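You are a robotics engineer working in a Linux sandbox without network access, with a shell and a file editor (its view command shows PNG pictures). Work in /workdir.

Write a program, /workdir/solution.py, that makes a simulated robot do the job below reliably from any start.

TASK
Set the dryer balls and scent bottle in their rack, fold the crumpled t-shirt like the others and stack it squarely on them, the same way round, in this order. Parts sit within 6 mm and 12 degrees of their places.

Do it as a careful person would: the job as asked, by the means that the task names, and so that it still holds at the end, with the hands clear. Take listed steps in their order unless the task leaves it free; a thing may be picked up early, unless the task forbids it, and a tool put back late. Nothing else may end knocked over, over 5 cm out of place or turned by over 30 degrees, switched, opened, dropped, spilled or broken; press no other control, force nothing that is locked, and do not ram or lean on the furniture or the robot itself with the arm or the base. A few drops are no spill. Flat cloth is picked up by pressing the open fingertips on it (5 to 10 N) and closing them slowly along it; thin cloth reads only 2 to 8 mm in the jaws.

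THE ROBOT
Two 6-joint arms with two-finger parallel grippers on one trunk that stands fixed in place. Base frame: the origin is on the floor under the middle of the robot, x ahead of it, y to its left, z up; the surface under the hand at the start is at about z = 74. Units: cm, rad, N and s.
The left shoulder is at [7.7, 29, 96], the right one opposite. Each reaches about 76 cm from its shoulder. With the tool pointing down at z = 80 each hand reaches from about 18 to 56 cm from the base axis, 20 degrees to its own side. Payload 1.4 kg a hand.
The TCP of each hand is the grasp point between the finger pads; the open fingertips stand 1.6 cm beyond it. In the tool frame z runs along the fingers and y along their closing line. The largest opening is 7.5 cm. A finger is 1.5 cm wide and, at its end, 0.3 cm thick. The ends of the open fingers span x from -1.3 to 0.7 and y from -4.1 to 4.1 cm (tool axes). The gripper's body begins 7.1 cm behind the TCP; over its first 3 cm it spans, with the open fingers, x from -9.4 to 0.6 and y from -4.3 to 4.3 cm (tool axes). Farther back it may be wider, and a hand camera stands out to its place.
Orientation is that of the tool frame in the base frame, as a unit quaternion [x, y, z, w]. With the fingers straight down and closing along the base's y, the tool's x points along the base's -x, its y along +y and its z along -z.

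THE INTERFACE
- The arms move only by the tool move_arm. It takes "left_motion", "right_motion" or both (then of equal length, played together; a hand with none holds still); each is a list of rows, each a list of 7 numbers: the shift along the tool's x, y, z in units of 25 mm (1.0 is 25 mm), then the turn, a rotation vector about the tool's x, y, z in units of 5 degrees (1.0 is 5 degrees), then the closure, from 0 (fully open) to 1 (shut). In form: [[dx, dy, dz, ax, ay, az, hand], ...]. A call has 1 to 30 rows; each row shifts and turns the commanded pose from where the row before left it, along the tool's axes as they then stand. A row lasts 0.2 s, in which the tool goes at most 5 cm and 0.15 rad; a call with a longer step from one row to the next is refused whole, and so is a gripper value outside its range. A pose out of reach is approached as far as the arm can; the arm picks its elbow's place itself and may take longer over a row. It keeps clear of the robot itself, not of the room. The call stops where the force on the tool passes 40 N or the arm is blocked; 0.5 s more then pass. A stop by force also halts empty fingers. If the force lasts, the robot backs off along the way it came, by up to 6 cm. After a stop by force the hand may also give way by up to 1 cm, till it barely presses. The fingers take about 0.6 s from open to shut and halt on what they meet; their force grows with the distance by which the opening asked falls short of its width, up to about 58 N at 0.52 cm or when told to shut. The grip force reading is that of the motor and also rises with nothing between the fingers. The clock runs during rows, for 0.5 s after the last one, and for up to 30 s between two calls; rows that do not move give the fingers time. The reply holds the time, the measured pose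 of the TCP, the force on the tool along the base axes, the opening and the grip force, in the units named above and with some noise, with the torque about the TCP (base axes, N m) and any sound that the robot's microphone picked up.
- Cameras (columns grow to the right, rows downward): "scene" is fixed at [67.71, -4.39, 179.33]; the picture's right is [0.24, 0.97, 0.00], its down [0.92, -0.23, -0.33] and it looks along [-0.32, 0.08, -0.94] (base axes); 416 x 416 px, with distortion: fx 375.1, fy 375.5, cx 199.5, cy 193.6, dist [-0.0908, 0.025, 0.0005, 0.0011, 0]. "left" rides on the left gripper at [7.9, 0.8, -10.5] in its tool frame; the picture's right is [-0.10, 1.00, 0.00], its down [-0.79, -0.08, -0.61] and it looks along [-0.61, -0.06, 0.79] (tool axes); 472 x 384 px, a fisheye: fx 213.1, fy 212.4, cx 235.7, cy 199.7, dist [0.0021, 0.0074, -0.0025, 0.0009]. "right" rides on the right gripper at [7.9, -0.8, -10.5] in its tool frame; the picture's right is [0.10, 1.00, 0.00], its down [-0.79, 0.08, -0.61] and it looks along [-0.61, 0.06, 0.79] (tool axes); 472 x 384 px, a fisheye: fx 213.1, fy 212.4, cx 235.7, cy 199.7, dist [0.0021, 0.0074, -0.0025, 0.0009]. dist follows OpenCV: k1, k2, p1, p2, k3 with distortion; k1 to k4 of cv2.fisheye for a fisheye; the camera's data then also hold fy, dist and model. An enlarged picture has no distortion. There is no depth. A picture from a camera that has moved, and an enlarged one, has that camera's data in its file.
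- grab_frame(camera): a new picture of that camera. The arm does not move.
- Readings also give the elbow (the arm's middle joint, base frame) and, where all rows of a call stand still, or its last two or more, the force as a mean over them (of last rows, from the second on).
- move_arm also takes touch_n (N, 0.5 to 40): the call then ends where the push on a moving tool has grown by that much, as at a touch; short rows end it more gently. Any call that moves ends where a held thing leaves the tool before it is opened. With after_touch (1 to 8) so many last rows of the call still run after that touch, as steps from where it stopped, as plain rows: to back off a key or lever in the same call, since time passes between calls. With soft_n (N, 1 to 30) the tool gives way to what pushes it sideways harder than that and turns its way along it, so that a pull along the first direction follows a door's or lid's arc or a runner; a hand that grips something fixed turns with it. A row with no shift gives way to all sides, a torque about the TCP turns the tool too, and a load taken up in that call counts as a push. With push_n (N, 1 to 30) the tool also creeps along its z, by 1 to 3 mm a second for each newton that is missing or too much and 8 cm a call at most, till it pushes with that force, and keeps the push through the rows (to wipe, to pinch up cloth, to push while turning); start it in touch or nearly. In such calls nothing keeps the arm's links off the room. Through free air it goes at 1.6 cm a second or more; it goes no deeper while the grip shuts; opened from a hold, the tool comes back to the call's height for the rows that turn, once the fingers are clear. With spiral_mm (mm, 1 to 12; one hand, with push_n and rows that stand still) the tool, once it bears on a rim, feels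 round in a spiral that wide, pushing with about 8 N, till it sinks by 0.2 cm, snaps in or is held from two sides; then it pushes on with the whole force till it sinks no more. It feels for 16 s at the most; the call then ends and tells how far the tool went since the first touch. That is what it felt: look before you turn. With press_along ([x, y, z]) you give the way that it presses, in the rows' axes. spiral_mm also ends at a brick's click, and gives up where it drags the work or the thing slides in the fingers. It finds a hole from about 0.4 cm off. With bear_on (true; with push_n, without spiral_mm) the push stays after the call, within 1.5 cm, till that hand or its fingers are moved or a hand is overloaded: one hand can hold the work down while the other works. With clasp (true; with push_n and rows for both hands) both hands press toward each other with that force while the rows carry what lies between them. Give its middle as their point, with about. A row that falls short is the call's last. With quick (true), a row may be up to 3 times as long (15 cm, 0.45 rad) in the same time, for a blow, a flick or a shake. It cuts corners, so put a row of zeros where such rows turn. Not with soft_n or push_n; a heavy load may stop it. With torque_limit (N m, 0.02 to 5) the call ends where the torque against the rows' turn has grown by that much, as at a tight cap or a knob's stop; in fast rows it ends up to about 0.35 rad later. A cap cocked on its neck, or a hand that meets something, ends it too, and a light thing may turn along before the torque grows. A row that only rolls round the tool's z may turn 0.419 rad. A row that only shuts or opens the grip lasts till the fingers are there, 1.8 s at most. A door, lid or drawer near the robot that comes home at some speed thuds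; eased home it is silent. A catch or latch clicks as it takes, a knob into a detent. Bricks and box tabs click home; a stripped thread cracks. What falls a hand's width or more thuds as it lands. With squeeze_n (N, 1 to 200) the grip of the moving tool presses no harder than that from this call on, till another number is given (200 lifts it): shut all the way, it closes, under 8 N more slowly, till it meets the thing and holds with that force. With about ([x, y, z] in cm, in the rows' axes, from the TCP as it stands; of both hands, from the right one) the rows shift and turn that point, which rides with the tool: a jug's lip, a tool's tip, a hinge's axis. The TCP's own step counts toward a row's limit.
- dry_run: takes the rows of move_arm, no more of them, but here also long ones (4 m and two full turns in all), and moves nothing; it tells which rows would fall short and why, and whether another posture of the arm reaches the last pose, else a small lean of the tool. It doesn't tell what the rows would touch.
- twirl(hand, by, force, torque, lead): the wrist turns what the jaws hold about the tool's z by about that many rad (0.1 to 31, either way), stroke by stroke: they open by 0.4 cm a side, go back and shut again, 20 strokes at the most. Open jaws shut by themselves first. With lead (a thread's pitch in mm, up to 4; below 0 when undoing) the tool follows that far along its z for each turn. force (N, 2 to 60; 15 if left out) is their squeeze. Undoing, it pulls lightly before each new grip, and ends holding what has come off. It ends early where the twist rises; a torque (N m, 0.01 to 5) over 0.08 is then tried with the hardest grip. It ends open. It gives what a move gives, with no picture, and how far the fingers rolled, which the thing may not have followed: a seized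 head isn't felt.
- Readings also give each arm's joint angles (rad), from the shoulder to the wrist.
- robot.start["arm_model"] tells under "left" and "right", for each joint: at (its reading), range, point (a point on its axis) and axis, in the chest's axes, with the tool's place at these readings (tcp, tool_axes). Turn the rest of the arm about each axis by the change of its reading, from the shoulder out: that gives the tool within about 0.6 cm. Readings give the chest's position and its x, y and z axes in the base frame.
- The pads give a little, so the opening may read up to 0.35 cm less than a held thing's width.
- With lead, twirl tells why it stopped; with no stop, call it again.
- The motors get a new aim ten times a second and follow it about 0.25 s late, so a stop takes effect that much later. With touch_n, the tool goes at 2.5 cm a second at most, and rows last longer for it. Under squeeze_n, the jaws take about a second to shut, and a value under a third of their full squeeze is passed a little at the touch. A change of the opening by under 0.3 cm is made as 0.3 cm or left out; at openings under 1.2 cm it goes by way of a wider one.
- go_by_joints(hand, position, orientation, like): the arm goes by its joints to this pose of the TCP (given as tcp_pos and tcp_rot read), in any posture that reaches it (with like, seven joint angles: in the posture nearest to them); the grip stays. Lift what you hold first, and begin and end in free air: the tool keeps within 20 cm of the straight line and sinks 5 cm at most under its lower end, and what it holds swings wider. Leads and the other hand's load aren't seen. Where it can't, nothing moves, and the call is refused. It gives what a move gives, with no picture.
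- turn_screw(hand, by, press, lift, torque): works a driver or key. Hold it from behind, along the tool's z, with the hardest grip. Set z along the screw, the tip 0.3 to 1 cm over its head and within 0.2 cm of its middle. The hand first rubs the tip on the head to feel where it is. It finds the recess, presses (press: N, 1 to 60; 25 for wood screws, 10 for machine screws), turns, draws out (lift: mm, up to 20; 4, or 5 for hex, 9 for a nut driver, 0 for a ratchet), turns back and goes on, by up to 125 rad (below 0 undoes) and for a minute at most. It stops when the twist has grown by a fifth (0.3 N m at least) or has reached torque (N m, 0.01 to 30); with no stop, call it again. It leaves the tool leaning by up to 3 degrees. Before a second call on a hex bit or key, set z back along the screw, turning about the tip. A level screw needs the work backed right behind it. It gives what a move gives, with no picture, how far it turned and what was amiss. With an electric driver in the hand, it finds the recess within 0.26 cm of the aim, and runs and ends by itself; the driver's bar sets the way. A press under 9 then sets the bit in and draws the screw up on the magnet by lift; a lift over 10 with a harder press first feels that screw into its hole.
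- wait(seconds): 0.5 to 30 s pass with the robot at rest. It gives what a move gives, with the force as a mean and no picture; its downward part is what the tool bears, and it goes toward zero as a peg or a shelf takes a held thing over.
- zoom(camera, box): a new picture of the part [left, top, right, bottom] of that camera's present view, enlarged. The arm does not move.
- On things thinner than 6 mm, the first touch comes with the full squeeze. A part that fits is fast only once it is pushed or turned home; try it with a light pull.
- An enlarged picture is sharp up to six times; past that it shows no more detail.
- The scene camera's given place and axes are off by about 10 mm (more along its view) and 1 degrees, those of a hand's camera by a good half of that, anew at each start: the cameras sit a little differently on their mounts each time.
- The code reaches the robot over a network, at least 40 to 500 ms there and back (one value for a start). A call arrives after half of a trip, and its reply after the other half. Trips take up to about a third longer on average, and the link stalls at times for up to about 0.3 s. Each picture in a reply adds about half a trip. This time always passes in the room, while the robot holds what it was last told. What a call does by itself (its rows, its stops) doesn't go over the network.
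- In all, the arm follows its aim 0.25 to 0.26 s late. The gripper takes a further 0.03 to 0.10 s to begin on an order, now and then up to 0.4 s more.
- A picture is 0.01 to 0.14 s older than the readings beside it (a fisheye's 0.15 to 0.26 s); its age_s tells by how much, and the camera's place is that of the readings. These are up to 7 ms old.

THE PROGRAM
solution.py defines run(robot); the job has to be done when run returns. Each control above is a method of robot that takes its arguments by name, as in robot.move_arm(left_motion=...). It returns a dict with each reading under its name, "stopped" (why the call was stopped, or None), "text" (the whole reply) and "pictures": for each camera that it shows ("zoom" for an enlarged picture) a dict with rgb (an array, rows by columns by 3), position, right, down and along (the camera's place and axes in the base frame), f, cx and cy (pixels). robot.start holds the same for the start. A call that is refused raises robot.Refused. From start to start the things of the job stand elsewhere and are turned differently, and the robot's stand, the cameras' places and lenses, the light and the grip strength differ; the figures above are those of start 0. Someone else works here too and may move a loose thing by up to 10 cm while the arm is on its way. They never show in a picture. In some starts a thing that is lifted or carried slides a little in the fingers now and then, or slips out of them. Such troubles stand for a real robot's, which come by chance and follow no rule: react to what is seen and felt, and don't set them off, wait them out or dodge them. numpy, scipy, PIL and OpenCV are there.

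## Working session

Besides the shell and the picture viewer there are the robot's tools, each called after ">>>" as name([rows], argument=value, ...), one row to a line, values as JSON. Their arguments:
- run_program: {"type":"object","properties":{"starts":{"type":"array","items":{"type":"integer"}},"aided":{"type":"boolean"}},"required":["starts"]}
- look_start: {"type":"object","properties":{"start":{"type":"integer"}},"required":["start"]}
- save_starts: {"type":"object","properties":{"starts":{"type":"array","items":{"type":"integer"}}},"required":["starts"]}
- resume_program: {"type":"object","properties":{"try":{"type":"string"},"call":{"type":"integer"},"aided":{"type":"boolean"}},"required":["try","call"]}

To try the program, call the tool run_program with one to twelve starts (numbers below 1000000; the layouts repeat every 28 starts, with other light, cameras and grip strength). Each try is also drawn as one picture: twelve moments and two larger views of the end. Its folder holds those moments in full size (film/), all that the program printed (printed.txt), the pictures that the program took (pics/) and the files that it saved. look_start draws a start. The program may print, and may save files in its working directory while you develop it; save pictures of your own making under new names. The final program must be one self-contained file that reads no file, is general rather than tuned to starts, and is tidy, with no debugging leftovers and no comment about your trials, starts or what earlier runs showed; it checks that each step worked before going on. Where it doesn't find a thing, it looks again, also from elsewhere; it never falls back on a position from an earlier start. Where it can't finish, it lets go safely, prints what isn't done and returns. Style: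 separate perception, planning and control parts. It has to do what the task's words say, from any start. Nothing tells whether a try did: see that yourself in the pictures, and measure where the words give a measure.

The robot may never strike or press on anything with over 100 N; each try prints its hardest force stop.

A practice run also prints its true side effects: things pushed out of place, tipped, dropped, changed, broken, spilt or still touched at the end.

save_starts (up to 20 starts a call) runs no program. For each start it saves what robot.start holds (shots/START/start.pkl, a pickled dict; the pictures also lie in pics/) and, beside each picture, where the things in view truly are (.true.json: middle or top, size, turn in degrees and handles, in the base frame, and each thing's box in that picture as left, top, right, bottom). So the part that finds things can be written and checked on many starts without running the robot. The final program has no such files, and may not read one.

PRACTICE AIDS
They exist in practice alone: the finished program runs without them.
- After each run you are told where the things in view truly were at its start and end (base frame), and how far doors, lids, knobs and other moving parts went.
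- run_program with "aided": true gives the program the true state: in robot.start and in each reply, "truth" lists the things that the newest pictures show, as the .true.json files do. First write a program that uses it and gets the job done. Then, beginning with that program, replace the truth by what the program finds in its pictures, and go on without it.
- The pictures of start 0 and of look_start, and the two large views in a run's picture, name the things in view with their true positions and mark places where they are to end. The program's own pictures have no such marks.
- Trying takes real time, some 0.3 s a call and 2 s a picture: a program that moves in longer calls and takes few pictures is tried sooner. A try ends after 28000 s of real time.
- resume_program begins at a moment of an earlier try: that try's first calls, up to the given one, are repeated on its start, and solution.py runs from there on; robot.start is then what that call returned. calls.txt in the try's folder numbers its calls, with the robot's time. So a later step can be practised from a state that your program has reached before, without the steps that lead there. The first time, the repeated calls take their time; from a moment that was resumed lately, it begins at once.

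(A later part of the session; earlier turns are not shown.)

```bash
cd /workdir && cat src/d_plan.py
```

```text
# ----------------------------------------------------------------------------------------------
# Planning
# ----------------------------------------------------------------------------------------------

SAFE_Z = 87.5
PARKING = {"left": ((20.0, 57.0, 96.0), 60.0), "right": ((25.0, -50.0, 96.0), -46.0)}
EXTRA_LEANS = sorted(range(-56, 104, 2), key=abs)
MOST_TILT = 50
TILTS = sorted(range(-40, MOST_TILT, 4), key=abs)
BALL_HOLD, SHALLOW_BALL_HOLD = np.array([-0.3, 0.0, 0.3]), np.array([-0.3, 0.0, 0.8])
BOTTLE_HOLD, BOTTLE_WAIST, BOTTLE_SLANTS = np.array([-0.3, 0.0, 0.0]), 4.0, (14, 8)
FALLEN_HOLD, FALLEN_WAIST = np.array([-0.3, 0.0, 0.8]), 2.6
FINGER_POINTS = np.array([(-1.1, 1.4), (0.5, 1.4), (0.4, -0.5), (-2.6, -0.5), (0.4, -2.5), (-2.0, -2.5), (-4.5, -2.5),
                          (0.4, -5.0), (-3.2, -5.0), (-7.0, -5.0)])

Grip = namedtuple("Grip", "score pose tilt")


def shifted(pose, shift):
    return Pose(pose.pos + shift, pose.rot)


def raised(pose, height):
    return shifted(pose, (0.0, 0.0, height))


def solve(hand, point, hold, margin=0.06):
    """The pose that brings the tool's point hold to a place, with as little lean as the arm needs, or None."""
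    heading = bearing(hand, point)
    for extra in EXTRA_LEANS:
        rot = attitude(heading, extra * unit(heading))
        pose = Pose(point - rot @ hold, rot)
        if reachable(hand, pose, margin):
            return pose
    return None


def easings(leans, turns, dodges):
    """Ways to make a pose easier, the mildest first: strain, more lean outward, less roll, and a step ahead."""
    return sorted((abs(lean) + 1.5 * turn + 12.0 * abs(dodge), lean, turn, dodge)
                  for lean, turn, dodge in itertools.product(leans, turns, dodges))


def eased(hand, point, yaw, lean, hold, ways):
    """The strains and the poses that bring the tool's point hold to a place, eased in these ways."""
    heading = bearing(hand, point)
    out, rolled = unit(heading), math.copysign(1.0, wrap(yaw - heading))
    for strain, extra, turn, dodge in ways:
        rot = attitude(yaw - rolled * turn, lean + extra * out)
        yield strain, Pose(point + (dodge, 0.0, 0.0) - rot @ hold, rot)


FINE_EASINGS = easings(EXTRA_LEANS, range(0, 25, 3), (0.0, 1.0, 2.5, 4.5))


def blend(hand, start, end, shares, polar=False, margin=0.03):
    """Poses between two poses, turning the way that the wrist can; with polar, on an arc round the arm's axis."""
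    (yaw, lean), (end_yaw, end_lean) = yaw_and_lean(start.rot), yaw_and_lean(end.rot)
    heading, end_heading = bearing(hand, start.pos), bearing(hand, end.pos)
    turn = wrap(end_heading - heading) + wrap(end_yaw - end_heading) - wrap(yaw - heading)
    poses = []
    for share in shares:
        point = start.pos + share * (end.pos - start.pos)
        if polar:
            out = (1 - share) * stretch(hand, start.pos) + share * stretch(hand, end.pos)
            point[:2] = arm_base(hand) + out * unit(heading + share * wrap(end_heading - heading))
        ways = eased(hand, point, yaw + share * turn, lean + share * (end_lean - lean), np.zeros(3), FINE_EASINGS)
        poses.append(next((pose for _, pose in ways if reachable(hand, pose, margin)), None))
        if poses[-1] is None:
            raise Trouble(f"the {hand} arm cannot reach {np.round(point)}")
    return poses


def rows_between(poses):
    """The shifts and turns of move_arm that lead through the poses."""
    return np.array([np.append((b.pos - a.pos) @ a.rot / 2.5, Rotation.from_matrix(a.rot.T @ b.rot).as_rotvec(degrees=True) / 5)
                     for a, b in zip(poses, poses[1:])])


def weave(starts, paths, step, margin=0.03):
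    """For each hand its pose at every row; the hands pass the poses of their paths together."""
    tracks = {hand: [starts[hand]] for hand in paths}
    for ends in zip(*paths.values()):
        count = 1
        while True:
            shares = np.arange(1, count + 1) / count
            legs = {hand: blend(hand, tracks[hand][-1], end, shares, margin=margin) for hand, end in zip(paths, ends)}
            rows = np.vstack([rows_between(tracks[hand][-1:] + leg) for hand, leg in legs.items()])
            excess = max(length(rows[:, :3]).max() * 2.5 / step, length(rows[:, 3:]).max() * 5 / 8.2)
            if excess <= 1:
                break
            count = max(count + 1, int(count * min(excess, 2.0 if count > 1 else 60.0)))
            if count > 90 and margin > -0.02:
                return weave(starts, paths, step, margin - 0.03)
            if count > 90:
                raise Trouble("no smooth way for the arm")
        for hand, leg in legs.items():
            tracks[hand] += leg * bool(excess > 0.001)
    return tracks


def route(hand, start, end, height=SAFE_Z, aside=0.0):
    """A path that rises clear of the things on the table, swings round the arm's axis, so far to its own side, and comes down.

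    Close to the robot's stand, the hand first draws away from it."""
    away = np.array([np.clip(23.0 - start.pos[0], 0.0, 4.0) * (start.pos[2] < SAFE_Z - 3.0), 0.0, 0.0])
    above_start, above_end = (raised(pose, max(0.0, height - pose.pos[2])) for pose in (shifted(start, away), end))
    ends = [shifted(pose, (0.0, SIDE[hand] * np.clip(44.0 - SIDE[hand] * pose.pos[1], 0.0, aside), 0.0))
            for pose in (above_start, above_end)]
    swing = blend(hand, *ends, (0.0, 0.25, 0.5, 0.75, 1.0)[int(not aside):], polar=True)
    return [shifted(start, away + 0.2 * (above_start.pos - start.pos - away)), above_start] + swing + [above_end] * bool(aside) + [end]


def least_gap(starts, legs):
    """The least space between the arms while they go from these poses through the legs of paths."""
    poses, gaps = dict(starts), []
    for paths in legs:
        tracks = weave(poses, paths, 4.5)
        for row in zip(*tracks.values()):
            poses.update(zip(tracks, row))
            gaps.append(arm_gap(poses["left"], poses["right"]))
    return min(gaps)


def passage(starts, goals, height=SAFE_Z):
    """The legs of paths that take the hands to their goals clear of each other: together or in turn, straight or round the outside."""
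    enough = min(4.0, *(arm_gap(poses["left"], poses["right"]) - 0.3 for poses in (starts, {**starts, **goals})))
    orders = [[tuple(goals)]] + [[(hand,) for hand in order] for order in itertools.permutations(goals) if len(goals) > 1]
    options = []
    for aside, order in itertools.product((0.0, 7.0), orders):
        try:
            legs = [{hand: route(hand, starts[hand], goals[hand], height, aside) for hand in hands} for hands in order]
            options.append((least_gap(starts, legs), legs))
        except Trouble:
            if not options:
                raise
        if options[-1][0] > enough:
            break
    if len(options) > 1: log('   passage', [round(float(g), 1) for g, _ in options], 'enough %.1f' % enough)  #D
    return max(options, key=first)[1]


def park_pose(hand):
    place, yaw = PARKING[hand]
    return Pose(np.array(place), attitude(yaw))


def lookout(hand, point, distance=15.0):
    """A pose from which the hand's camera has a free view round a point."""
    for extra in range(0, 30, 3):
        pose = solve(hand, np.array(point), (3.0, 0.0, distance + extra), 0.1)
        if pose is not None and pose.pos[2] > SAFE_Z - 1:
            return pose
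    out = unit(bearing(hand, point))
    return Pose(at(arm_base(hand) + 50 * out, 98.0), attitude(bearing(hand, point), 36 * out))


def overlook(hand, point):
    """A pose that holds the hand's camera high and as straight above a point as the arm allows."""
    out, yaw = unit(bearing(hand, point)), bearing(hand, point) - 100.0 * SIDE[hand]
    for back, lean in itertools.product(range(0, 30, 2), range(0, 41, 8)):
        rot = attitude(yaw, lean * out - 9.0 * unit(yaw))
        pose = Pose(point + at(-back * out, 32.0) - rot @ HAND_CAMERA, rot)
        if reachable(hand, pose, 0.1):
            return pose
    return lookout(hand, point, 25.0)


def posts(places, top, radius):
    """Upright obstacles with round tops, as rows of x, y, the height of the top's centre and the radius."""
    places = np.reshape(places, (-1, 2))
    return np.column_stack([places, np.full(len(places), top - radius), np.full(len(places), radius)])


def clearance(pose, opening, obstacles):
    """The least gap between the hand and the obstacles or, but for the fingers, the table."""
    fingers = np.vstack([np.insert(FINGER_POINTS, 1, side * (opening / 2 + 0.25), axis=1) for side in (-1, 1)])
    body, body_radii = (values[1:] for values in hand_balls(pose))
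    points = np.vstack([pose.pos + fingers @ pose.rot.T, body])
    radii = np.append(np.full(len(fingers), 0.3), body_radii + 0.5)
    gaps = np.hypot(length(points[:, None, :2] - obstacles[:, :2]), np.maximum(points[:, 2:] - obstacles[:, 2], 0))
    return min((gaps - radii[:, None] - obstacles[:, 3]).min(initial=9.0), (body[:, 2] - body_radii).min() - TABLE_Z)


def grip_poses(hand, point, hold, yaws, tilts, rise=7.0):
    """For each yaw, the pose with the first of these tilts about the closing line that the arm reaches with ease."""
    out = at(unit(bearing(hand, point)), 0.0)
    for yaw in yaws:
        for tilt in tilts:
            rot = attitude(yaw, tilt * unit(yaw))
            pose = Pose(point - rot @ hold, rot)
            if all(reachable(hand, shifted(pose, s)) for s in (out - (0, 0, 1), -out, (0, 0, rise))):
                yield pose, yaw, tilt
                break


def alike(pose, others):
    """How many of the other poses are much like this one."""
    return sum(length(pose.pos - other.pos) < 3.0 and np.trace(pose.rot.T @ other.rot) > 2.7 for other in others)


def best_grip(hand, point, hold, opening, obstacles, tilts=TILTS, failed=()):
    """The grip at a point that keeps best clear of the obstacles and of failed poses, with little tilt and roll, or None."""
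    heading, grips = bearing(hand, point), []
    for pose, yaw, tilt in grip_poses(hand, point, hold, heading + np.arange(-100, 101, 10), tilts):
        cramped = 0.2 * max(0.0, 4.5 - body_gap(pose)) + 1.2 * max(0.0, finger_overlap(pose, opening) + 1.8)
        ease = -0.02 * abs(tilt) - 0.003 * abs(yaw - heading) - 0.6 * alike(pose, failed) - cramped
        grips.append(Grip(min(clearance(pose, opening, obstacles), 1.6) + ease, pose, tilt))
    return max(grips, key=first, default=None)


def bottle_grips(hand, source, target, obstacles, failed, slants=(0,)):
    """The score and the grips that take the upright bottle from one foot point to another, or None.

    It arrives with one of the slants, rather the first, and the wrist should be able to set it upright there."""
    pairs = []
    for tilt in TILTS:
        take = best_grip(hand, source + BOTTLE_WAIST * UP, BOTTLE_HOLD, 6.0, obstacles, [tilt], failed)
        for slant in slants * bool(take):
            put = tilt + slant <= MOST_TILT and best_grip(hand, target + BOTTLE_WAIST * UP, BOTTLE_HOLD, 4.0, obstacles, [tilt + slant], failed)
            if put:
                yaw = yaw_and_lean(put.pose.rot)[0]
                stiff = sum(not reachable(hand, Pose(put.pose.pos - UP, attitude(yaw, (tilt + more) * unit(yaw))), 0.03)
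                            for more in range(0, slant, 4))
                pairs.append((min(take.score, put.score + 0.02 * slant) - 0.5 * stiff - 0.08 * (slants[0] - slant), take, put))
    return max(pairs, key=first, default=None)


def righting_grips(hand, body, axis, spot, obstacles, failed):
    """The score and the grips that take a fallen bottle by its body and stand it on a spot, or else lay it there crosswise, or None."""
    pairs, crosswise = [], bearing(hand, spot) + np.array([90.0, -90.0])
    for turn, tilt, upright in ((0, -40, 50), (180, 44, -46), *itertools.product((0, 180), (0, 24, -24, 40), [None])):
        if upright:
            put = best_grip(hand, at(spot, TABLE_Z + FALLEN_WAIST), FALLEN_HOLD, 4.0, obstacles, [upright])
        else:
            poses = grip_poses(hand, at(spot, TABLE_Z + 2.0), FALLEN_HOLD, crosswise, [tilt])
            put = next((Grip(min(clearance(pose, 5.0, obstacles), 1.0) - 2.0, pose, tilt) for pose, _, _ in poses), None)
        for pose, _, _ in grip_poses(hand, body, FALLEN_HOLD, [angle_of(axis) + turn], [tilt] * bool(put)):
            score = min(clearance(pose, 5.0, obstacles), 1.0) + put.score - 0.6 * alike(pose, failed)
            pairs.append((score, Grip(score, pose, tilt), put))
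    return max(pairs, key=first, default=None)


def way_out(hand, pose, table, obstacles):
    """The way along the table that draws a gripped ball farthest clear of the obstacles."""
    def room(way):
        gaps = [(length(pose.pos[:2] + share * way[:2] - obstacles[:, :2]) - obstacles[:, 3]).min() for share in (0.4, 1.0)]
        return sum(gaps) + 2.0 * min(clearance(shifted(pose, share * way), 5.0, obstacles) for share in (0.4, 1.0))

    ways = [at(8.0 * unit(angle), 0.4) for angle in range(0, 360, 15)]
    return max((way for way in ways if reachable(hand, shifted(pose, way)) and on_table(table, pose.pos + way, 6.0)),
               key=room, default=np.zeros(3))


def relay_spots(table, obstacles):
    """Free places on the table that both hands reach, the best first."""
    spots = np.moveaxis(np.mgrid[max(table.near + 7, 30):56:2, -20:21:2], 0, -1).reshape(-1, 2)
    room = (length(spots[:, None] - obstacles[:, :2]) - obstacles[:, 3]).min(axis=1)
    cost = np.maximum(np.maximum(stretch("left", spots), stretch("right", spots)), 44) - 4 * np.minimum(room, 8)
    return spots[np.argsort(cost)][:40]
```

```bash
cd /workdir; ls -la src dev | head -120; wc -l src/*; cat dev/build.sh
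```

```text
dev:
total 592
drwxr-xr-x  2 agent agent  4096 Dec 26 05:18 .
drwxr-xr-x 10 agent agent  4096 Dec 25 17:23 ..
-rw-r--r--  1 agent agent  1181 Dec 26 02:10 bt.py
-rwxr-xr-x  1 agent agent   209 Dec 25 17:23 build.sh
-rwxr-xr-x  1 agent agent   316 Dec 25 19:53 c.sh
-rw-r--r--  1 agent agent  2325 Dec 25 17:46 cam.py
-rw-r--r--  1 agent agent   405 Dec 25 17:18 d1.py
-rw-r--r--  1 agent agent  5462 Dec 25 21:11 ds.pkl
-rw-r--r--  1 agent agent   955 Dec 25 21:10 ds.py
-rw-r--r--  1 agent agent  1085 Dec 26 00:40 ds2.py
-rw-r--r--  1 agent agent 10161 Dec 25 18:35 e1.py
-rw-r--r--  1 agent agent  3579 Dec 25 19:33 e2.py
-rw-r--r--  1 agent agent   217 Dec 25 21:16 e3.py
-rw-r--r--  1 agent agent  5260 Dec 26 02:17 e61.py
-rw-r--r--  1 agent agent 17297 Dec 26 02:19 e62.py
-rw-r--r--  1 agent agent  1666 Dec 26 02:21 e63.py
-rw-r--r--  1 agent agent  3856 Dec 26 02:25 e64.py
-rw-r--r--  1 agent agent  1699 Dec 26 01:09 e_tmp.py
-rw-r--r--  1 agent agent   440 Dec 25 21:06 ed.py
-rw-r--r--  1 agent agent   770 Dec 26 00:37 hv.py
-rw-r--r--  1 agent agent  1460 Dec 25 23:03 judge.py
-rw-r--r--  1 agent agent  1253 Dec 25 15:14 kin.py
-rwxr-xr-x  1 agent agent   204 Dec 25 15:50 last.sh
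-rw-r--r--  1 agent agent  1669 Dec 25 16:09 lay.py
-rw-r--r--  1 agent agent  2255 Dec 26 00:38 lib.py
-rw-r--r--  1 agent agent   802 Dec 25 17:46 m.py
-rwxr-xr-x  1 agent agent    99 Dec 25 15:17 mk.sh
-rw-r--r--  1 agent agent  2275 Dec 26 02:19 mock.py
-rw-r--r--  1 agent agent  1116 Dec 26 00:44 multi.py
-rw-r--r--  1 agent agent  6027 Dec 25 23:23 p1.py
-rw-r--r--  1 agent agent  2840 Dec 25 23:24 p2.py
-rw-r--r--  1 agent agent 11363 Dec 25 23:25 p3.py
-rw-r--r--  1 agent agent  2889 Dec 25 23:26 p4.py
-rw-r--r--  1 agent agent  9864 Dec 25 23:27 p5.py
-rw-r--r--  1 agent agent   508 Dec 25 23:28 p6.py
-rw-r--r--  1 agent agent  2931 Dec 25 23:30 p7.py
-rw-r--r--  1 agent agent  1662 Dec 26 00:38 pf.py
-rw-r--r--  1 agent agent  1341 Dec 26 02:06 pk.py
-rwxr-xr-x  1 agent agent   167 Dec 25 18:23 r.sh
-rwxr-xr-x  1 agent agent   485 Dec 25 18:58 resume.sh
-rw-r--r--  1 agent agent  1424 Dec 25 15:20 show.py
-rw-r--r--  1 agent agent  1514 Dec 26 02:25 sp.py
-rw-r--r--  1 agent agent  4243 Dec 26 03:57 spy.py
-rw-r--r--  1 agent agent  1091 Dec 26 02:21 st.py
-rw-r--r--  1 agent agent  1212 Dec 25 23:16 strips.py
-rw-r--r--  1 agent agent   883 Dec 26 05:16 sv.py
-rw-r--r--  1 agent agent  1063 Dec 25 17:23 t1.py
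-rw-r--r--  1 agent agent   719 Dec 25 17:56 t10.py
-rw-r--r--  1 agent agent  1071 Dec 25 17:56 t11.py
-rw-r--r--  1 agent agent   319 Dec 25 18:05 t12.py
-rw-r--r--  1 agent agent  1529 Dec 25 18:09 t13.py
-rw-r--r--  1 agent agent  1326 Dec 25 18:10 t14.py
-rw-r--r--  1 agent agent  1187 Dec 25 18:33 t15.py
-rw-r--r--  1 agent agent   490 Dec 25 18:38 t16.py
-rw-r--r--  1 agent agent   622 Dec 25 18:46 t17.py
-rw-r--r--  1 agent agent   935 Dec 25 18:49 t18.py
-rw-r--r--  1 agent agent  1658 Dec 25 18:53 t19.py
-rw-r--r--  1 agent agent  1214 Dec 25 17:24 t2.py
-rw-r--r--  1 agent agent  1117 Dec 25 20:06 t20.py
-rw-r--r--  1 agent agent   736 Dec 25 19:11 t21.py
-rw-r--r--  1 agent agent  1009 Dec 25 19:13 t22.py
-rw-r--r--  1 agent agent   588 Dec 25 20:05 t23.py
-rw-r--r--  1 agent agent   730 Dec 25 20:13 t24.py
-rw-r--r--  1 agent agent   760 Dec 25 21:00 t25.py
-rw-r--r--  1 agent agent   855 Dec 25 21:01 t26.py
-rw-r--r--  1 agent agent   579 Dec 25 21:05 t27.py
-rw-r--r--  1 agent agent   641 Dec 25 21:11 t28.py
-rw-r--r--  1 agent agent   974 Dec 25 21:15 t29.py
-rw-r--r--  1 agent agent  1378 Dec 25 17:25 t3.py
-rw-r--r--  1 agent agent   763 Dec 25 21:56 t30.py
-rw-r--r--  1 agent agent   526 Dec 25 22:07 t31.py
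-rw-r--r--  1 agent agent  1632 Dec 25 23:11 t32.py
-rw-r--r--  1 agent agent  3123 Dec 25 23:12 t33.py
-rw-r--r--  1 agent agent  1205 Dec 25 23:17 t34.py
-rw-r--r--  1 agent agent   461 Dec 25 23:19 t35.py
-rw-r--r--  1 agent agent   568 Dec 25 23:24 t36.py
-rw-r--r--  1 agent agent   935 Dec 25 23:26 t37.py
-rw-r--r--  1 agent agent  1341 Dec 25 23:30 t38.py
-rw-r--r--  1 agent agent   582 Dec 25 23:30 t39.py
-rw-r--r--  1 agent agent   493 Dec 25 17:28 t4.py
-rw-r--r--  1 agent agent  2084 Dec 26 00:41 t40.py
-rw-r--r--  1 agent agent   965 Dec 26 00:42 t41.py
-rw-r--r--  1 agent agent  1031 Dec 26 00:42 t42.py
-rw-r--r--  1 agent agent   893 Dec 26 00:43 t43.py
-rw-r--r--  1 agent agent   649 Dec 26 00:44 t44.py
-rw-r--r--  1 agent agent   603 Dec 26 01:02 t45.py
-rw-r--r--  1 agent agent   433 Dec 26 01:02 t46.py
-rw-r--r--  1 agent agent   787 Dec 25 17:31 t5.py
-rw-r--r--  1 agent agent  1100 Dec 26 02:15 t50.py
-rw-r--r--  1 agent agent  1111 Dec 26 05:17 t51.py
-rw-r--r--  1 agent agent  1111 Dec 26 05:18 t51b.py
-rw-r--r--  1 agent agent  1010 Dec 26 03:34 t52.py
-rw-r--r--  1 agent agent   712 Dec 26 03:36 t53.py
-rw-r--r--  1 agent agent   462 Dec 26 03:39 t54.py
-rw-r--r--  1 agent agent   828 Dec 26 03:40 t55.py
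-rw-r--r--  1 agent agent   795 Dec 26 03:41 t56.py
-rw-r--r--  1 agent agent   547 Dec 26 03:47 t57.py
-rw-r--r--  1 agent agent  1375 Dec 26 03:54 t58.py
-rw-r--r--  1 agent agent  1953 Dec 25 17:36 t6.py
-rw-r--r--  1 agent agent  1378 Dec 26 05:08 t60.py
-rw-r--r--  1 agent agent  1937 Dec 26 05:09 t61.py
-rw-r--r--  1 agent agent  1013 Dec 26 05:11 t62.py
-rw-r--r--  1 agent agent  1682 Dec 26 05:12 t63.py
-rw-r--r--  1 agent agent  1273 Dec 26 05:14 t64.py
-rw-r--r--  1 agent agent   924 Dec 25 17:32 t7.py
-rw-r--r--  1 agent agent   878 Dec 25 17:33 t8.py
-rw-r--r--  1 agent agent  1082 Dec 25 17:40 t9.py
-rw-r--r--  1 agent agent  2856 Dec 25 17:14 t_tip.py
-rw-r--r--  1 agent agent   689 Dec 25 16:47 v.py
-rw-r--r--  1 agent agent  2751 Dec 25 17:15 x1.py
-rw-r--r--  1 agent agent   281 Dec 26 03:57 x_again.py
-rw-r--r--  1 agent agent   702 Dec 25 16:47 x_arc.py
-rw-r--r--  1 agent agent  2077 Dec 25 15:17 x_balls.py
-rw-r--r--  1 agent agent  8901 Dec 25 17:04 x_base.py
-rw-r--r--  1 agent agent   214 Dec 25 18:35 x_bottle.py
-rw-r--r--  1 agent agent  1026 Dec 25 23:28 x_fall.py
-rw-r--r--  1 agent agent  1172 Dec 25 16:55 x_half2.py
-rw-r--r--  1 agent agent  1283 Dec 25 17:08 x_half3.py
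   227 src/a_head.py
   467 src/b_see.py
   319 src/b_see_cloth.py
    43 src/c_eyes.py
   262 src/d_plan.py
   336 src/e_plan_cloth.py
   170 src/f_control.py
   597 src/g_job.py
   540 src/h_fold.py
    16 src/z_run.py
  2977 total
#!/bin/bash
# build.sh [extra dev files]: concatenates the source parts into solution.py
cd /workdir; cat src/*.py $(for f in "$@"; do echo dev/$f; done) > solution.py; python3 -m py_compile solution.py; date
```

```bash
cd /workdir; cat src/a_head.py src/f_control.py
```

```text
"""Rack the dryer balls and the scent bottle, fold the t-shirt and stack it on the pile.

The file has five parts: geometry, perception, planning, control and the job itself.
Lengths are in cm and angles in degrees, in the robot's base frame, unless a name says otherwise.
"""
import contextlib
import itertools
import math
import re
import time
from collections import namedtuple

import cv2
import numpy as np
from scipy import ndimage
from scipy.optimize import least_squares
from scipy.spatial.transform import Rotation

SIDE = {"left": 1.0, "right": -1.0}
OTHER = {"left": "right", "right": "left"}
TABLE_Z = 74.0
UP = np.array([0.0, 0.0, 1.0])

BALL_RADIUS = 2.6
BALL_Z = TABLE_Z + BALL_RADIUS
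SEATED_BALL_Z = TABLE_Z + 3.5
BOTTLE_RADIUS, BOTTLE_HEIGHT = 1.2, 6.4
CAP_RADIUS, CAP_FOOT = 0.9, 4.7

RACK_SIZE = (13.2, 24.4)
RACK_Z = TABLE_Z + 1.8
SEATS = np.array([(u, v) for v in (-8.8, -2.1, 4.6) for u in (-3.4, 3.4)])
SEAT_RADIUS = 2.0
SOCKET = np.array([0.0, 10.2])
SOCKET_RADIUS, SOCKET_DEPTH = 1.35, 1.3

PILE_SIZE = (22.9, 18.9)
PILE_Z = TABLE_Z + 4.2


class Trouble(Exception):
    """A step did not work out."""


class Spoiled(Exception):
    """The shirt does not lie as it should, and has to be spread out anew."""


# ----------------------------------------------------------------------------------------------
# Geometry
# ----------------------------------------------------------------------------------------------

def unit(angle):
    return np.array([math.cos(math.radians(angle)), math.sin(math.radians(angle))])


def angle_of(vector):
    return math.degrees(math.atan2(vector[1], vector[0]))


def wrap(angle, period=360.0):
    return (angle + period / 2) % period - period / 2


def length(vector):
    return np.linalg.norm(vector, axis=-1)


def first(items):
    return items[0]


def last(items):
    return items[-1]


def at(xy, z):
    """Points of the plane, raised to the height z."""
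    xy = np.asarray(xy, float)[..., :2]
    return np.concatenate([xy, np.broadcast_to(z, xy.shape[:-1])[..., None]], axis=-1)


class Frame:
    """A place and a heading on the table."""

    def __init__(self, origin, heading):
        self.origin, self.heading = np.array(origin[:2], float), float(heading)
        self.axes = np.array([unit(heading), unit(heading + 90)])

    def world(self, local):
        return self.origin + np.asarray(local, float) @ self.axes

    def local(self, world):
        return (np.asarray(world, float)[..., :2] - self.origin) @ self.axes.T

    def distance(self, world, size):
        """Signed distance of points from the rectangle of this size round the origin."""
        beyond = np.abs(self.local(world)) - np.array(size) / 2
        return length(np.maximum(beyond, 0)) + np.minimum(beyond.max(axis=-1), 0)


def turn_about(vector):
    """The rotation matrix of a rotation vector in rad."""
    return cv2.Rodrigues(np.asarray(vector, float))[0]


def attitude(yaw, lean=(0.0, 0.0)):
    """A hand pointing down, closing along yaw + 90, its fingers leaning toward the vector lean."""
    c, s = unit(yaw)
    upright = np.array([[-c, -s, 0.0], [-s, c, 0.0], [0.0, 0.0, -1.0]])
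    return turn_about(np.radians([lean[1], -lean[0], 0.0])) @ upright


def yaw_and_lean(rot):
    """The inverse of attitude."""
    fingers = rot[:, 2]
    lean = unit(angle_of(fingers)) * math.degrees(math.acos(min(1.0, max(-1.0, -fingers[2]))))
    upright = turn_about(np.radians([-lean[1], lean[0], 0.0])) @ rot
    return angle_of(-upright[:, 0]), lean


Pose = namedtuple("Pose", "pos rot")

JOINT_LOW = (-2.583, -1.536, 0.5, -1.536, 0.035, -2.059)
JOINT_HIGH = (3.019, 2.059, 3.054, 1.536, 3.107, 2.059)
UPPER_ARM, FOREARM, WRIST_LINK, ELBOW_BEND = 26.4, 25.225, 7.4, 0.2402
WRIST = np.array([-4.4, 0.0, -16.63])
FINGERTIP, HAND_CAMERA = np.array([-0.3, 0.0, 1.6]), np.array([7.9, 0.0, -10.5])


def arm_base(hand):
    return np.array([6.0, 30.0 * SIDE[hand]])


def bearing(hand, point):
    return angle_of(np.asarray(point)[:2] - arm_base(hand))


def stretch(hand, point):
    """How far a point lies from the arm's upright axis."""
    return length(np.asarray(point)[..., :2] - arm_base(hand))


def joints(hand, pose):
    """The joint angles (rad) that give this pose, or None if it is too far."""
    side = SIDE[hand]
    wx, wy, wz = (pose.pos + pose.rot @ WRIST - (6.0, 30.0 * side, 96.0)).tolist()
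    swing = math.atan2(wy, wx)
    c, s = math.cos(swing), math.sin(swing)
    (xx, yx, zx), (xy, yy, zy), (_, _, zz) = pose.rot.tolist()
    pitch = math.atan2(zx * c + zy * s, zz) % (2 * math.pi)
    out = math.hypot(wx, wy) - 2.0 - WRIST_LINK * math.sin(pitch)
    up = wz - WRIST_LINK * math.cos(pitch)
    cosine = (out ** 2 + up ** 2 - UPPER_ARM ** 2 - FOREARM ** 2) / (2 * UPPER_ARM * FOREARM)
    if abs(cosine) >= 1:
        return None
    bend = math.acos(cosine)
    shoulder = math.atan2(out, up) - math.atan2(FOREARM * math.sin(bend), UPPER_ARM + FOREARM * cosine)
    elbow = bend + ELBOW_BEND
    sway = math.asin(max(-1.0, min(1.0, zy * c - zx * s)))
    roll = math.atan2(xy * c - xx * s, yy * c - yx * s)
    return -side * swing, shoulder, elbow, pitch - shoulder - elbow, math.pi / 2 + side * sway, -side * roll


def body_gap(pose):
    """The free space between a hand and the robot's stand, trunk and shoulders."""
    centres, radii = hand_balls(pose)
    x, y, z = centres.T
    stand = np.maximum(x - 18.3, np.maximum(z - 86.3, np.abs(y) - 44.0)) + STAND_ALLOWANCES
    trunk = np.maximum(x - np.interp(z, (94.0, 99.0), (10.0, 14.5)), np.abs(y) - 20.0)
    shoulder = np.hypot(x - 7.7, np.abs(y) - 30.0) - 6.0 + np.maximum(z - 99.0, 0.0)
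    return (np.minimum(np.minimum(stand, trunk), shoulder) - radii).min()


def finger_overlap(pose, opening):
    """How far the fingertips come closer to the robot's stand than it allows; above it, they may."""
    tips = pose.pos + np.array([(x, side * (opening / 2 + 0.4), 1.6) for x in (-1.3, 0.7) for side in (-1, 1)]) @ pose.rot.T
    return (16.9 - tips[:, 0]).max() - max(0.0, tips[:, 2].min() - 87.0) / 2 - max(0.0, abs(pose.pos[1]) - 48.0) / 2


def reachable(hand, pose, margin=0.06):
    """Whether the arm can take this pose, clear of its joints' ends and of the robot's body."""
    angles = joints(hand, pose)
    if angles is None or not all(lo + margin < q < hi - margin for lo, q, hi in zip(JOINT_LOW, angles, JOINT_HIGH)):
        return False
    return pose.pos[0] > 38.0 or body_gap(pose) > 25.0 * margin


HAND_BALLS = np.array([  # x, y, z in the tool frame and radius of the balls that fill a hand
    (-1.5, 0.0, -3.5, 2.0), (-1.5, -3.0, -8.5, 2.2), (-1.5, 3.0, -8.5, 2.2), (-7.2, -2.2, -8.8, 2.2),
    (-7.2, 2.2, -8.8, 2.2), (-4.4, 0.0, -11.0, 4.6), (-4.4, 0.0, -16.6, 5.0), (8.2, 0.0, -10.8, 2.0),
    (3.5, 0.0, -13.5, 1.2)])
STAND_ALLOWANCES = np.array([1.4, 0.0, 0.0, 0.0, 0.0, 0.0, 0.0, 1.2, 0.0])  # the fingers and the camera may pass closer
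HAND_CORNERS = np.array([  # the same for the parts of a hand that stand out most
    (2.2, -3.8, 0.6, 1.4), (2.2, 3.8, 0.6, 1.4), (-7.7, -2.1, -3.8, 0.7), (-7.7, 2.1, -3.8, 0.7), (0.9, -6.4, -6.0, 0.5), (0.9, 6.4, -6.0, 0.5),
    (-8.6, -5.4, -6.5, 1.2), (-8.6, 5.4, -6.5, 1.2), (-4.7, 0.0, -8.0, 2.0), (3.4, 0.0, -12.4, 0.7), (9.7, 0.0, -12.5, 0.5), (7.6, 0.0, -14.0, 0.3)])
ARM_RADII = np.array([3.65, 3.45, 5.0, 5.0, 4.5, 4.5, 4.5, 5.0])


def hand_balls(pose, balls=HAND_BALLS):
    return pose.pos + balls[:, :3] @ pose.rot.T, balls[:, 3]


def arm_balls(hand, pose, balls=HAND_BALLS):
    """Centres and radii of balls that cover the hand, the wrist and the forearm."""
    centres, radii = hand_balls(pose, balls)
    swing, shoulder, elbow, wrist = (joints(hand, pose) or (-SIDE[hand] * math.radians(bearing(hand, pose.pos)), 1.4, 0.3, 0.0))[:4]
    out, pitch = at(unit(math.degrees(-SIDE[hand] * swing)), 0.0), shoulder + elbow + wrist
    joint = at(arm_base(hand), 96.0) + 2.0 * out + UPPER_ARM * (math.sin(shoulder) * out + math.cos(shoulder) * UP)
    middle, down = pose.pos + pose.rot @ WRIST, math.sin(pitch) * out + math.cos(pitch) * UP
    motor = middle - 6.5 * (math.cos(pitch) * out - math.sin(pitch) * UP)
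    forearm = joint + np.outer((0.93, 0.7, 0.47, 0.23, 0.0), middle - WRIST_LINK * down - joint)
    return np.vstack([centres, motor, middle, middle - 6.3 * down, forearm]), np.append(radii, ARM_RADII)


def arm_gap(left, right):
    """The free space between the two arms at these poses."""
    (a, ra), (b, rb) = arm_balls("left", left, HAND_CORNERS), arm_balls("right", right, HAND_CORNERS)
    return (length(a[:, None] - b) - ra[:, None] - rb).min()


def drawn_together(left, right, by):
    """The two poses, each moved by so much along the line between the arms' nearest parts."""
    (a, ra), (b, rb) = arm_balls("left", left, HAND_CORNERS), arm_balls("right", right, HAND_CORNERS)
    i, j = np.unravel_index((length(a[:, None] - b) - ra[:, None] - rb).argmin(), (len(a), len(b)))
    way = by * (b[j] - a[i]) / length(b[j] - a[i])
    return Pose(left.pos + way, left.rot), Pose(right.pos - way, right.rot)
# ----------------------------------------------------------------------------------------------
# Control
# ----------------------------------------------------------------------------------------------

FULL_OPENING = 7.5


class Arms:
    """Moves the hands. The rows of move_arm are relative, so it keeps track of the commanded poses."""

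    def __init__(self, robot):
        self.robot, self.reading = robot, robot.start
        self.aim = {hand: self.pose(hand) for hand in SIDE}
        self.closure = {hand: 0.0 for hand in SIDE}
        self.unsure = set(SIDE)

    def pose(self, hand):
        return Pose(np.array(self.reading[hand + "_tcp_pos"]), Rotation.from_quat(self.reading[hand + "_tcp_rot"]).as_matrix())

    def opening(self, hand):
        return self.reading[hand + "_opening"]

    def load(self, hand):
        """The upward push on the hand, in N."""
        return self.reading[hand + "_ft_force"][2]

    def lag(self, hand):
        """How far the hand stays above its commanded height."""
        return self.pose(hand).pos[2] - self.aim[hand].pos[2]

    def _motions(self, rows):
        return {hand + "_motion": [[*map(float, row), self.closure[hand]] for row in rows[hand]] for hand in rows}

    def keep_apart(self, paths, margin):
        """Whether the robot lets the two hands follow these paths together, even if each strays by margin toward the other."""
        steps = [dict(self.aim)]
        for leg in passage(self.aim, {hand: path[0] for hand, path in paths.items()}):
            steps += [{**steps[-1], **dict(zip(leg, row))} for row in list(zip(*leg.values()))[2:-1]]
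        steps += [dict(zip(SIDE, drawn_together(left, right, margin))) for left, right in zip(paths["left"], paths["right"])]
        reply = self.robot.dry_run(**self._motions({hand: rows_between([step[hand] for step in steps])[:30] for hand in SIDE}))
        if "other arm" in reply["text"]: log('   dry', '%.1f' % min(map(arm_gap, *paths.values())), reply["text"][:100])  #D
        return "other arm" not in reply["text"]

    def _send(self, rows, **options):
        self.reading = self.robot.move_arm(**self._motions(rows), **options)
        if self.reading["stopped"]:
            log('   !! STOP', self.reading["stopped"], {h: self.pose(h).pos for h in rows})  #D
            self.aim.update({hand: self.pose(hand) for hand in rows})
            self.unsure.update(rows)

    def _short_row(self):
        """The number of the row that fell short of its pose in the last call, or None."""
        notes = [value for name, value in self.reading.items() if "out of reach" in name]
        if notes: log('   !! SHORT', {k: v for k, v in self.reading.items() if "out of reach" in k}, {h: self.pose(h).pos for h in SIDE})  #D
        return min((int(number) for note in notes for number in re.findall(r"\d+", note)[:1]), default=None)

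    def _off_stand(self, hand, pose):
        return shifted(pose, (np.clip(finger_overlap(pose, FULL_OPENING * (1 - self.closure[hand])), 0.0, 1.5), 0.0, 0.0))

    def move(self, paths, step=4.5):
        """Leads the hands along their paths, in step with each other. A stiff joint may block an arm; it then starts anew."""
        tracks, hitches = weave(self.aim, paths, step), 0
        while min(map(len, tracks.values())) > 1:
            parts = {hand: [self.aim[hand]] + [self._off_stand(hand, pose) for pose in track[1:31]] for hand, track in tracks.items()}
            self._send({hand: rows_between(part) for hand, part in parts.items()})
            stop = self.reading["stopped"]
            if stop and ("blocked" not in stop or hitches == 2):
                raise Trouble("the arm was " + stop.split(";")[0])
            if stop:
                if all(length(self.aim[hand].pos - paths[hand][-1].pos) < 1.5 for hand in paths):
                    return
                row, hitches = int(re.findall(r"\d+", stop)[0]), hitches + 1
                tracks = weave(self.aim, {hand: track[row:] for hand, track in tracks.items()}, step)
                continue
            short = self._short_row()
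            self.aim.update({hand: part[min(short or 30, len(part) - 1)] for hand, part in parts.items()})
            if short:
                self.unsure.update(parts)
                raise Trouble("the arm fell short of a pose")
            tracks = {hand: track[30:] for hand, track in tracks.items()}

    def shift(self, shifts, step=3.0):
        self.move({hand: [shifted(self.aim[hand], shift)] for hand, shift in shifts.items()}, step)

    def travel(self, goals, height=SAFE_Z):
        for paths in passage(self.aim, goals, height):
            self.move(paths)

    def settle(self, places, tolerance=0.3, tries=3, axes=(1, 1, 1)):
        """Moves the command on till the soft arms have truly brought their TCPs to the places."""
        for _ in range(tries):
            errors = {hand: (place - self.pose(hand).pos) * axes for hand, place in places.items()}
            errors = {hand: error for hand, error in errors.items() if length(error) > tolerance}
            if errors:
                self.shift({hand: error * min(1.0, 4.0 / length(error)) for hand, error in errors.items()})

    def press(self, hands, height, most):
        """Lowers the hands, which have just come down to about this height over the table, till they bear on it, by most N or so.

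        A far arm is softer, so it takes longer steps, and its hand would slide outward."""
        stretches = {hand: stretch(hand, self.aim[hand].pos) for hand in hands}
        self.shift({hand: at(np.interp(far, (45.0, 66.0), (0.0, -0.8)) * unit(bearing(hand, self.aim[hand].pos)),
                             np.interp(far, (36.0, 48.0), (0.35, -0.3)) - height) for hand, far in stretches.items()}, 0.6)
        full = {hand: np.interp(far, (30.0, 40.0, 54.0), (0.5, 0.7, 1.1)) for hand, far in stretches.items()}
        steps = dict(full)
        story = {hand: ['%.1f/%.0f' % (self.lag(hand), self.load(hand))] for hand in hands}  #D
        for _ in range(7):
            before = {hand: self.pose(hand).pos[2] for hand in steps}
            self.shift({hand: -step * UP for hand, step in steps.items()}, 1.2)
            sinks = {hand: before[hand] - self.pose(hand).pos[2] > 0.45 * step for hand, step in steps.items()}
            for hand in steps: story[hand].append('%.1f/%.0f%s' % (self.lag(hand), self.load(hand), 's' * int(sinks[hand])))  #D
            lacks = {hand: max(1.55 * full[hand] - self.lag(hand), 0.5 * sinks[hand]) for hand in steps
                     if self.load(hand) < most + 3.0 * sinks[hand]}
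            steps = {hand: np.clip(lack, 0.3, full[hand]) for hand, lack in lacks.items() if lack > 0.15}
            if not steps:
                break
        log('   press', {h: 'r%.0f ' % stretches[h] + ' '.join(story[h]) for h in hands})  #D

    def plan_opening(self, hands, opening):
        """Has the fingers go to this opening with the next move."""
        self.closure.update({hand: round(1 - opening / FULL_OPENING, 3) for hand in hands})

    def set_opening(self, hands, opening, **options):
        self.plan_opening(hands, opening)
        self._send({hand: np.zeros((1, 6)) for hand in hands}, **options)

    def shut(self, hands, force):
        """A stop by force halts the fingers and eases the push, so they are then shut once more."""
        self.set_opening(hands, 0.0, squeeze_n=force)
        if self.reading["stopped"]:
            self.set_opening(hands, 0.0, squeeze_n=force)

    def let_go_gently(self):
        """Lowers whatever a hand holds till it touches something, and opens."""
        for hand in SIDE:
            if self.closure[hand] == 1:
                for _ in range(4):
                    track = [raised(self.aim[hand], -1.2 * row) for row in range(11)]
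                    self.aim[hand] = track[-1]
                    self._send({hand: rows_between(track)}, touch_n=15.0)
                    if self.reading["stopped"] or self._short_row():
                        break
                self.set_opening([hand], self.opening(hand) + 2.0)

    def park(self, hands=tuple(SIDE)):
        """Takes the hands out of the way and out of the scene camera's view: together, or else one after the other."""
        for group in (hands, *([hand] for hand in hands)):
            away = {hand: park_pose(hand) for hand in group if length(self.aim[hand].pos - park_pose(hand).pos) > 0.5}
            try:
                if away:
                    self.travel(away)
            except Trouble as trouble:
                print(f"Clearing the table: {trouble}.")
        low = {hand: (SAFE_Z + 5.0 - self.aim[hand].pos[2]) * UP for hand in self.unsure & set(hands) if self.aim[hand].pos[2] < SAFE_Z + 4.0}
        if low:
            with contextlib.suppress(Trouble):
                self.shift(low)
        for hand in self.unsure & set(hands):
            pose = park_pose(hand)
            try:
                self.reading = self.robot.go_by_joints(hand=hand, position=pose.pos.tolist(),
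                                                       orientation=Rotation.from_matrix(pose.rot).as_quat().tolist(),
                                                       like=list(self.reading[hand + "_joint angles"]))
            except self.robot.Refused as refusal:
                print(f"Clearing the table: {refusal}.")
            else:
                self.aim[hand] = pose
                self.unsure.discard(hand)
```

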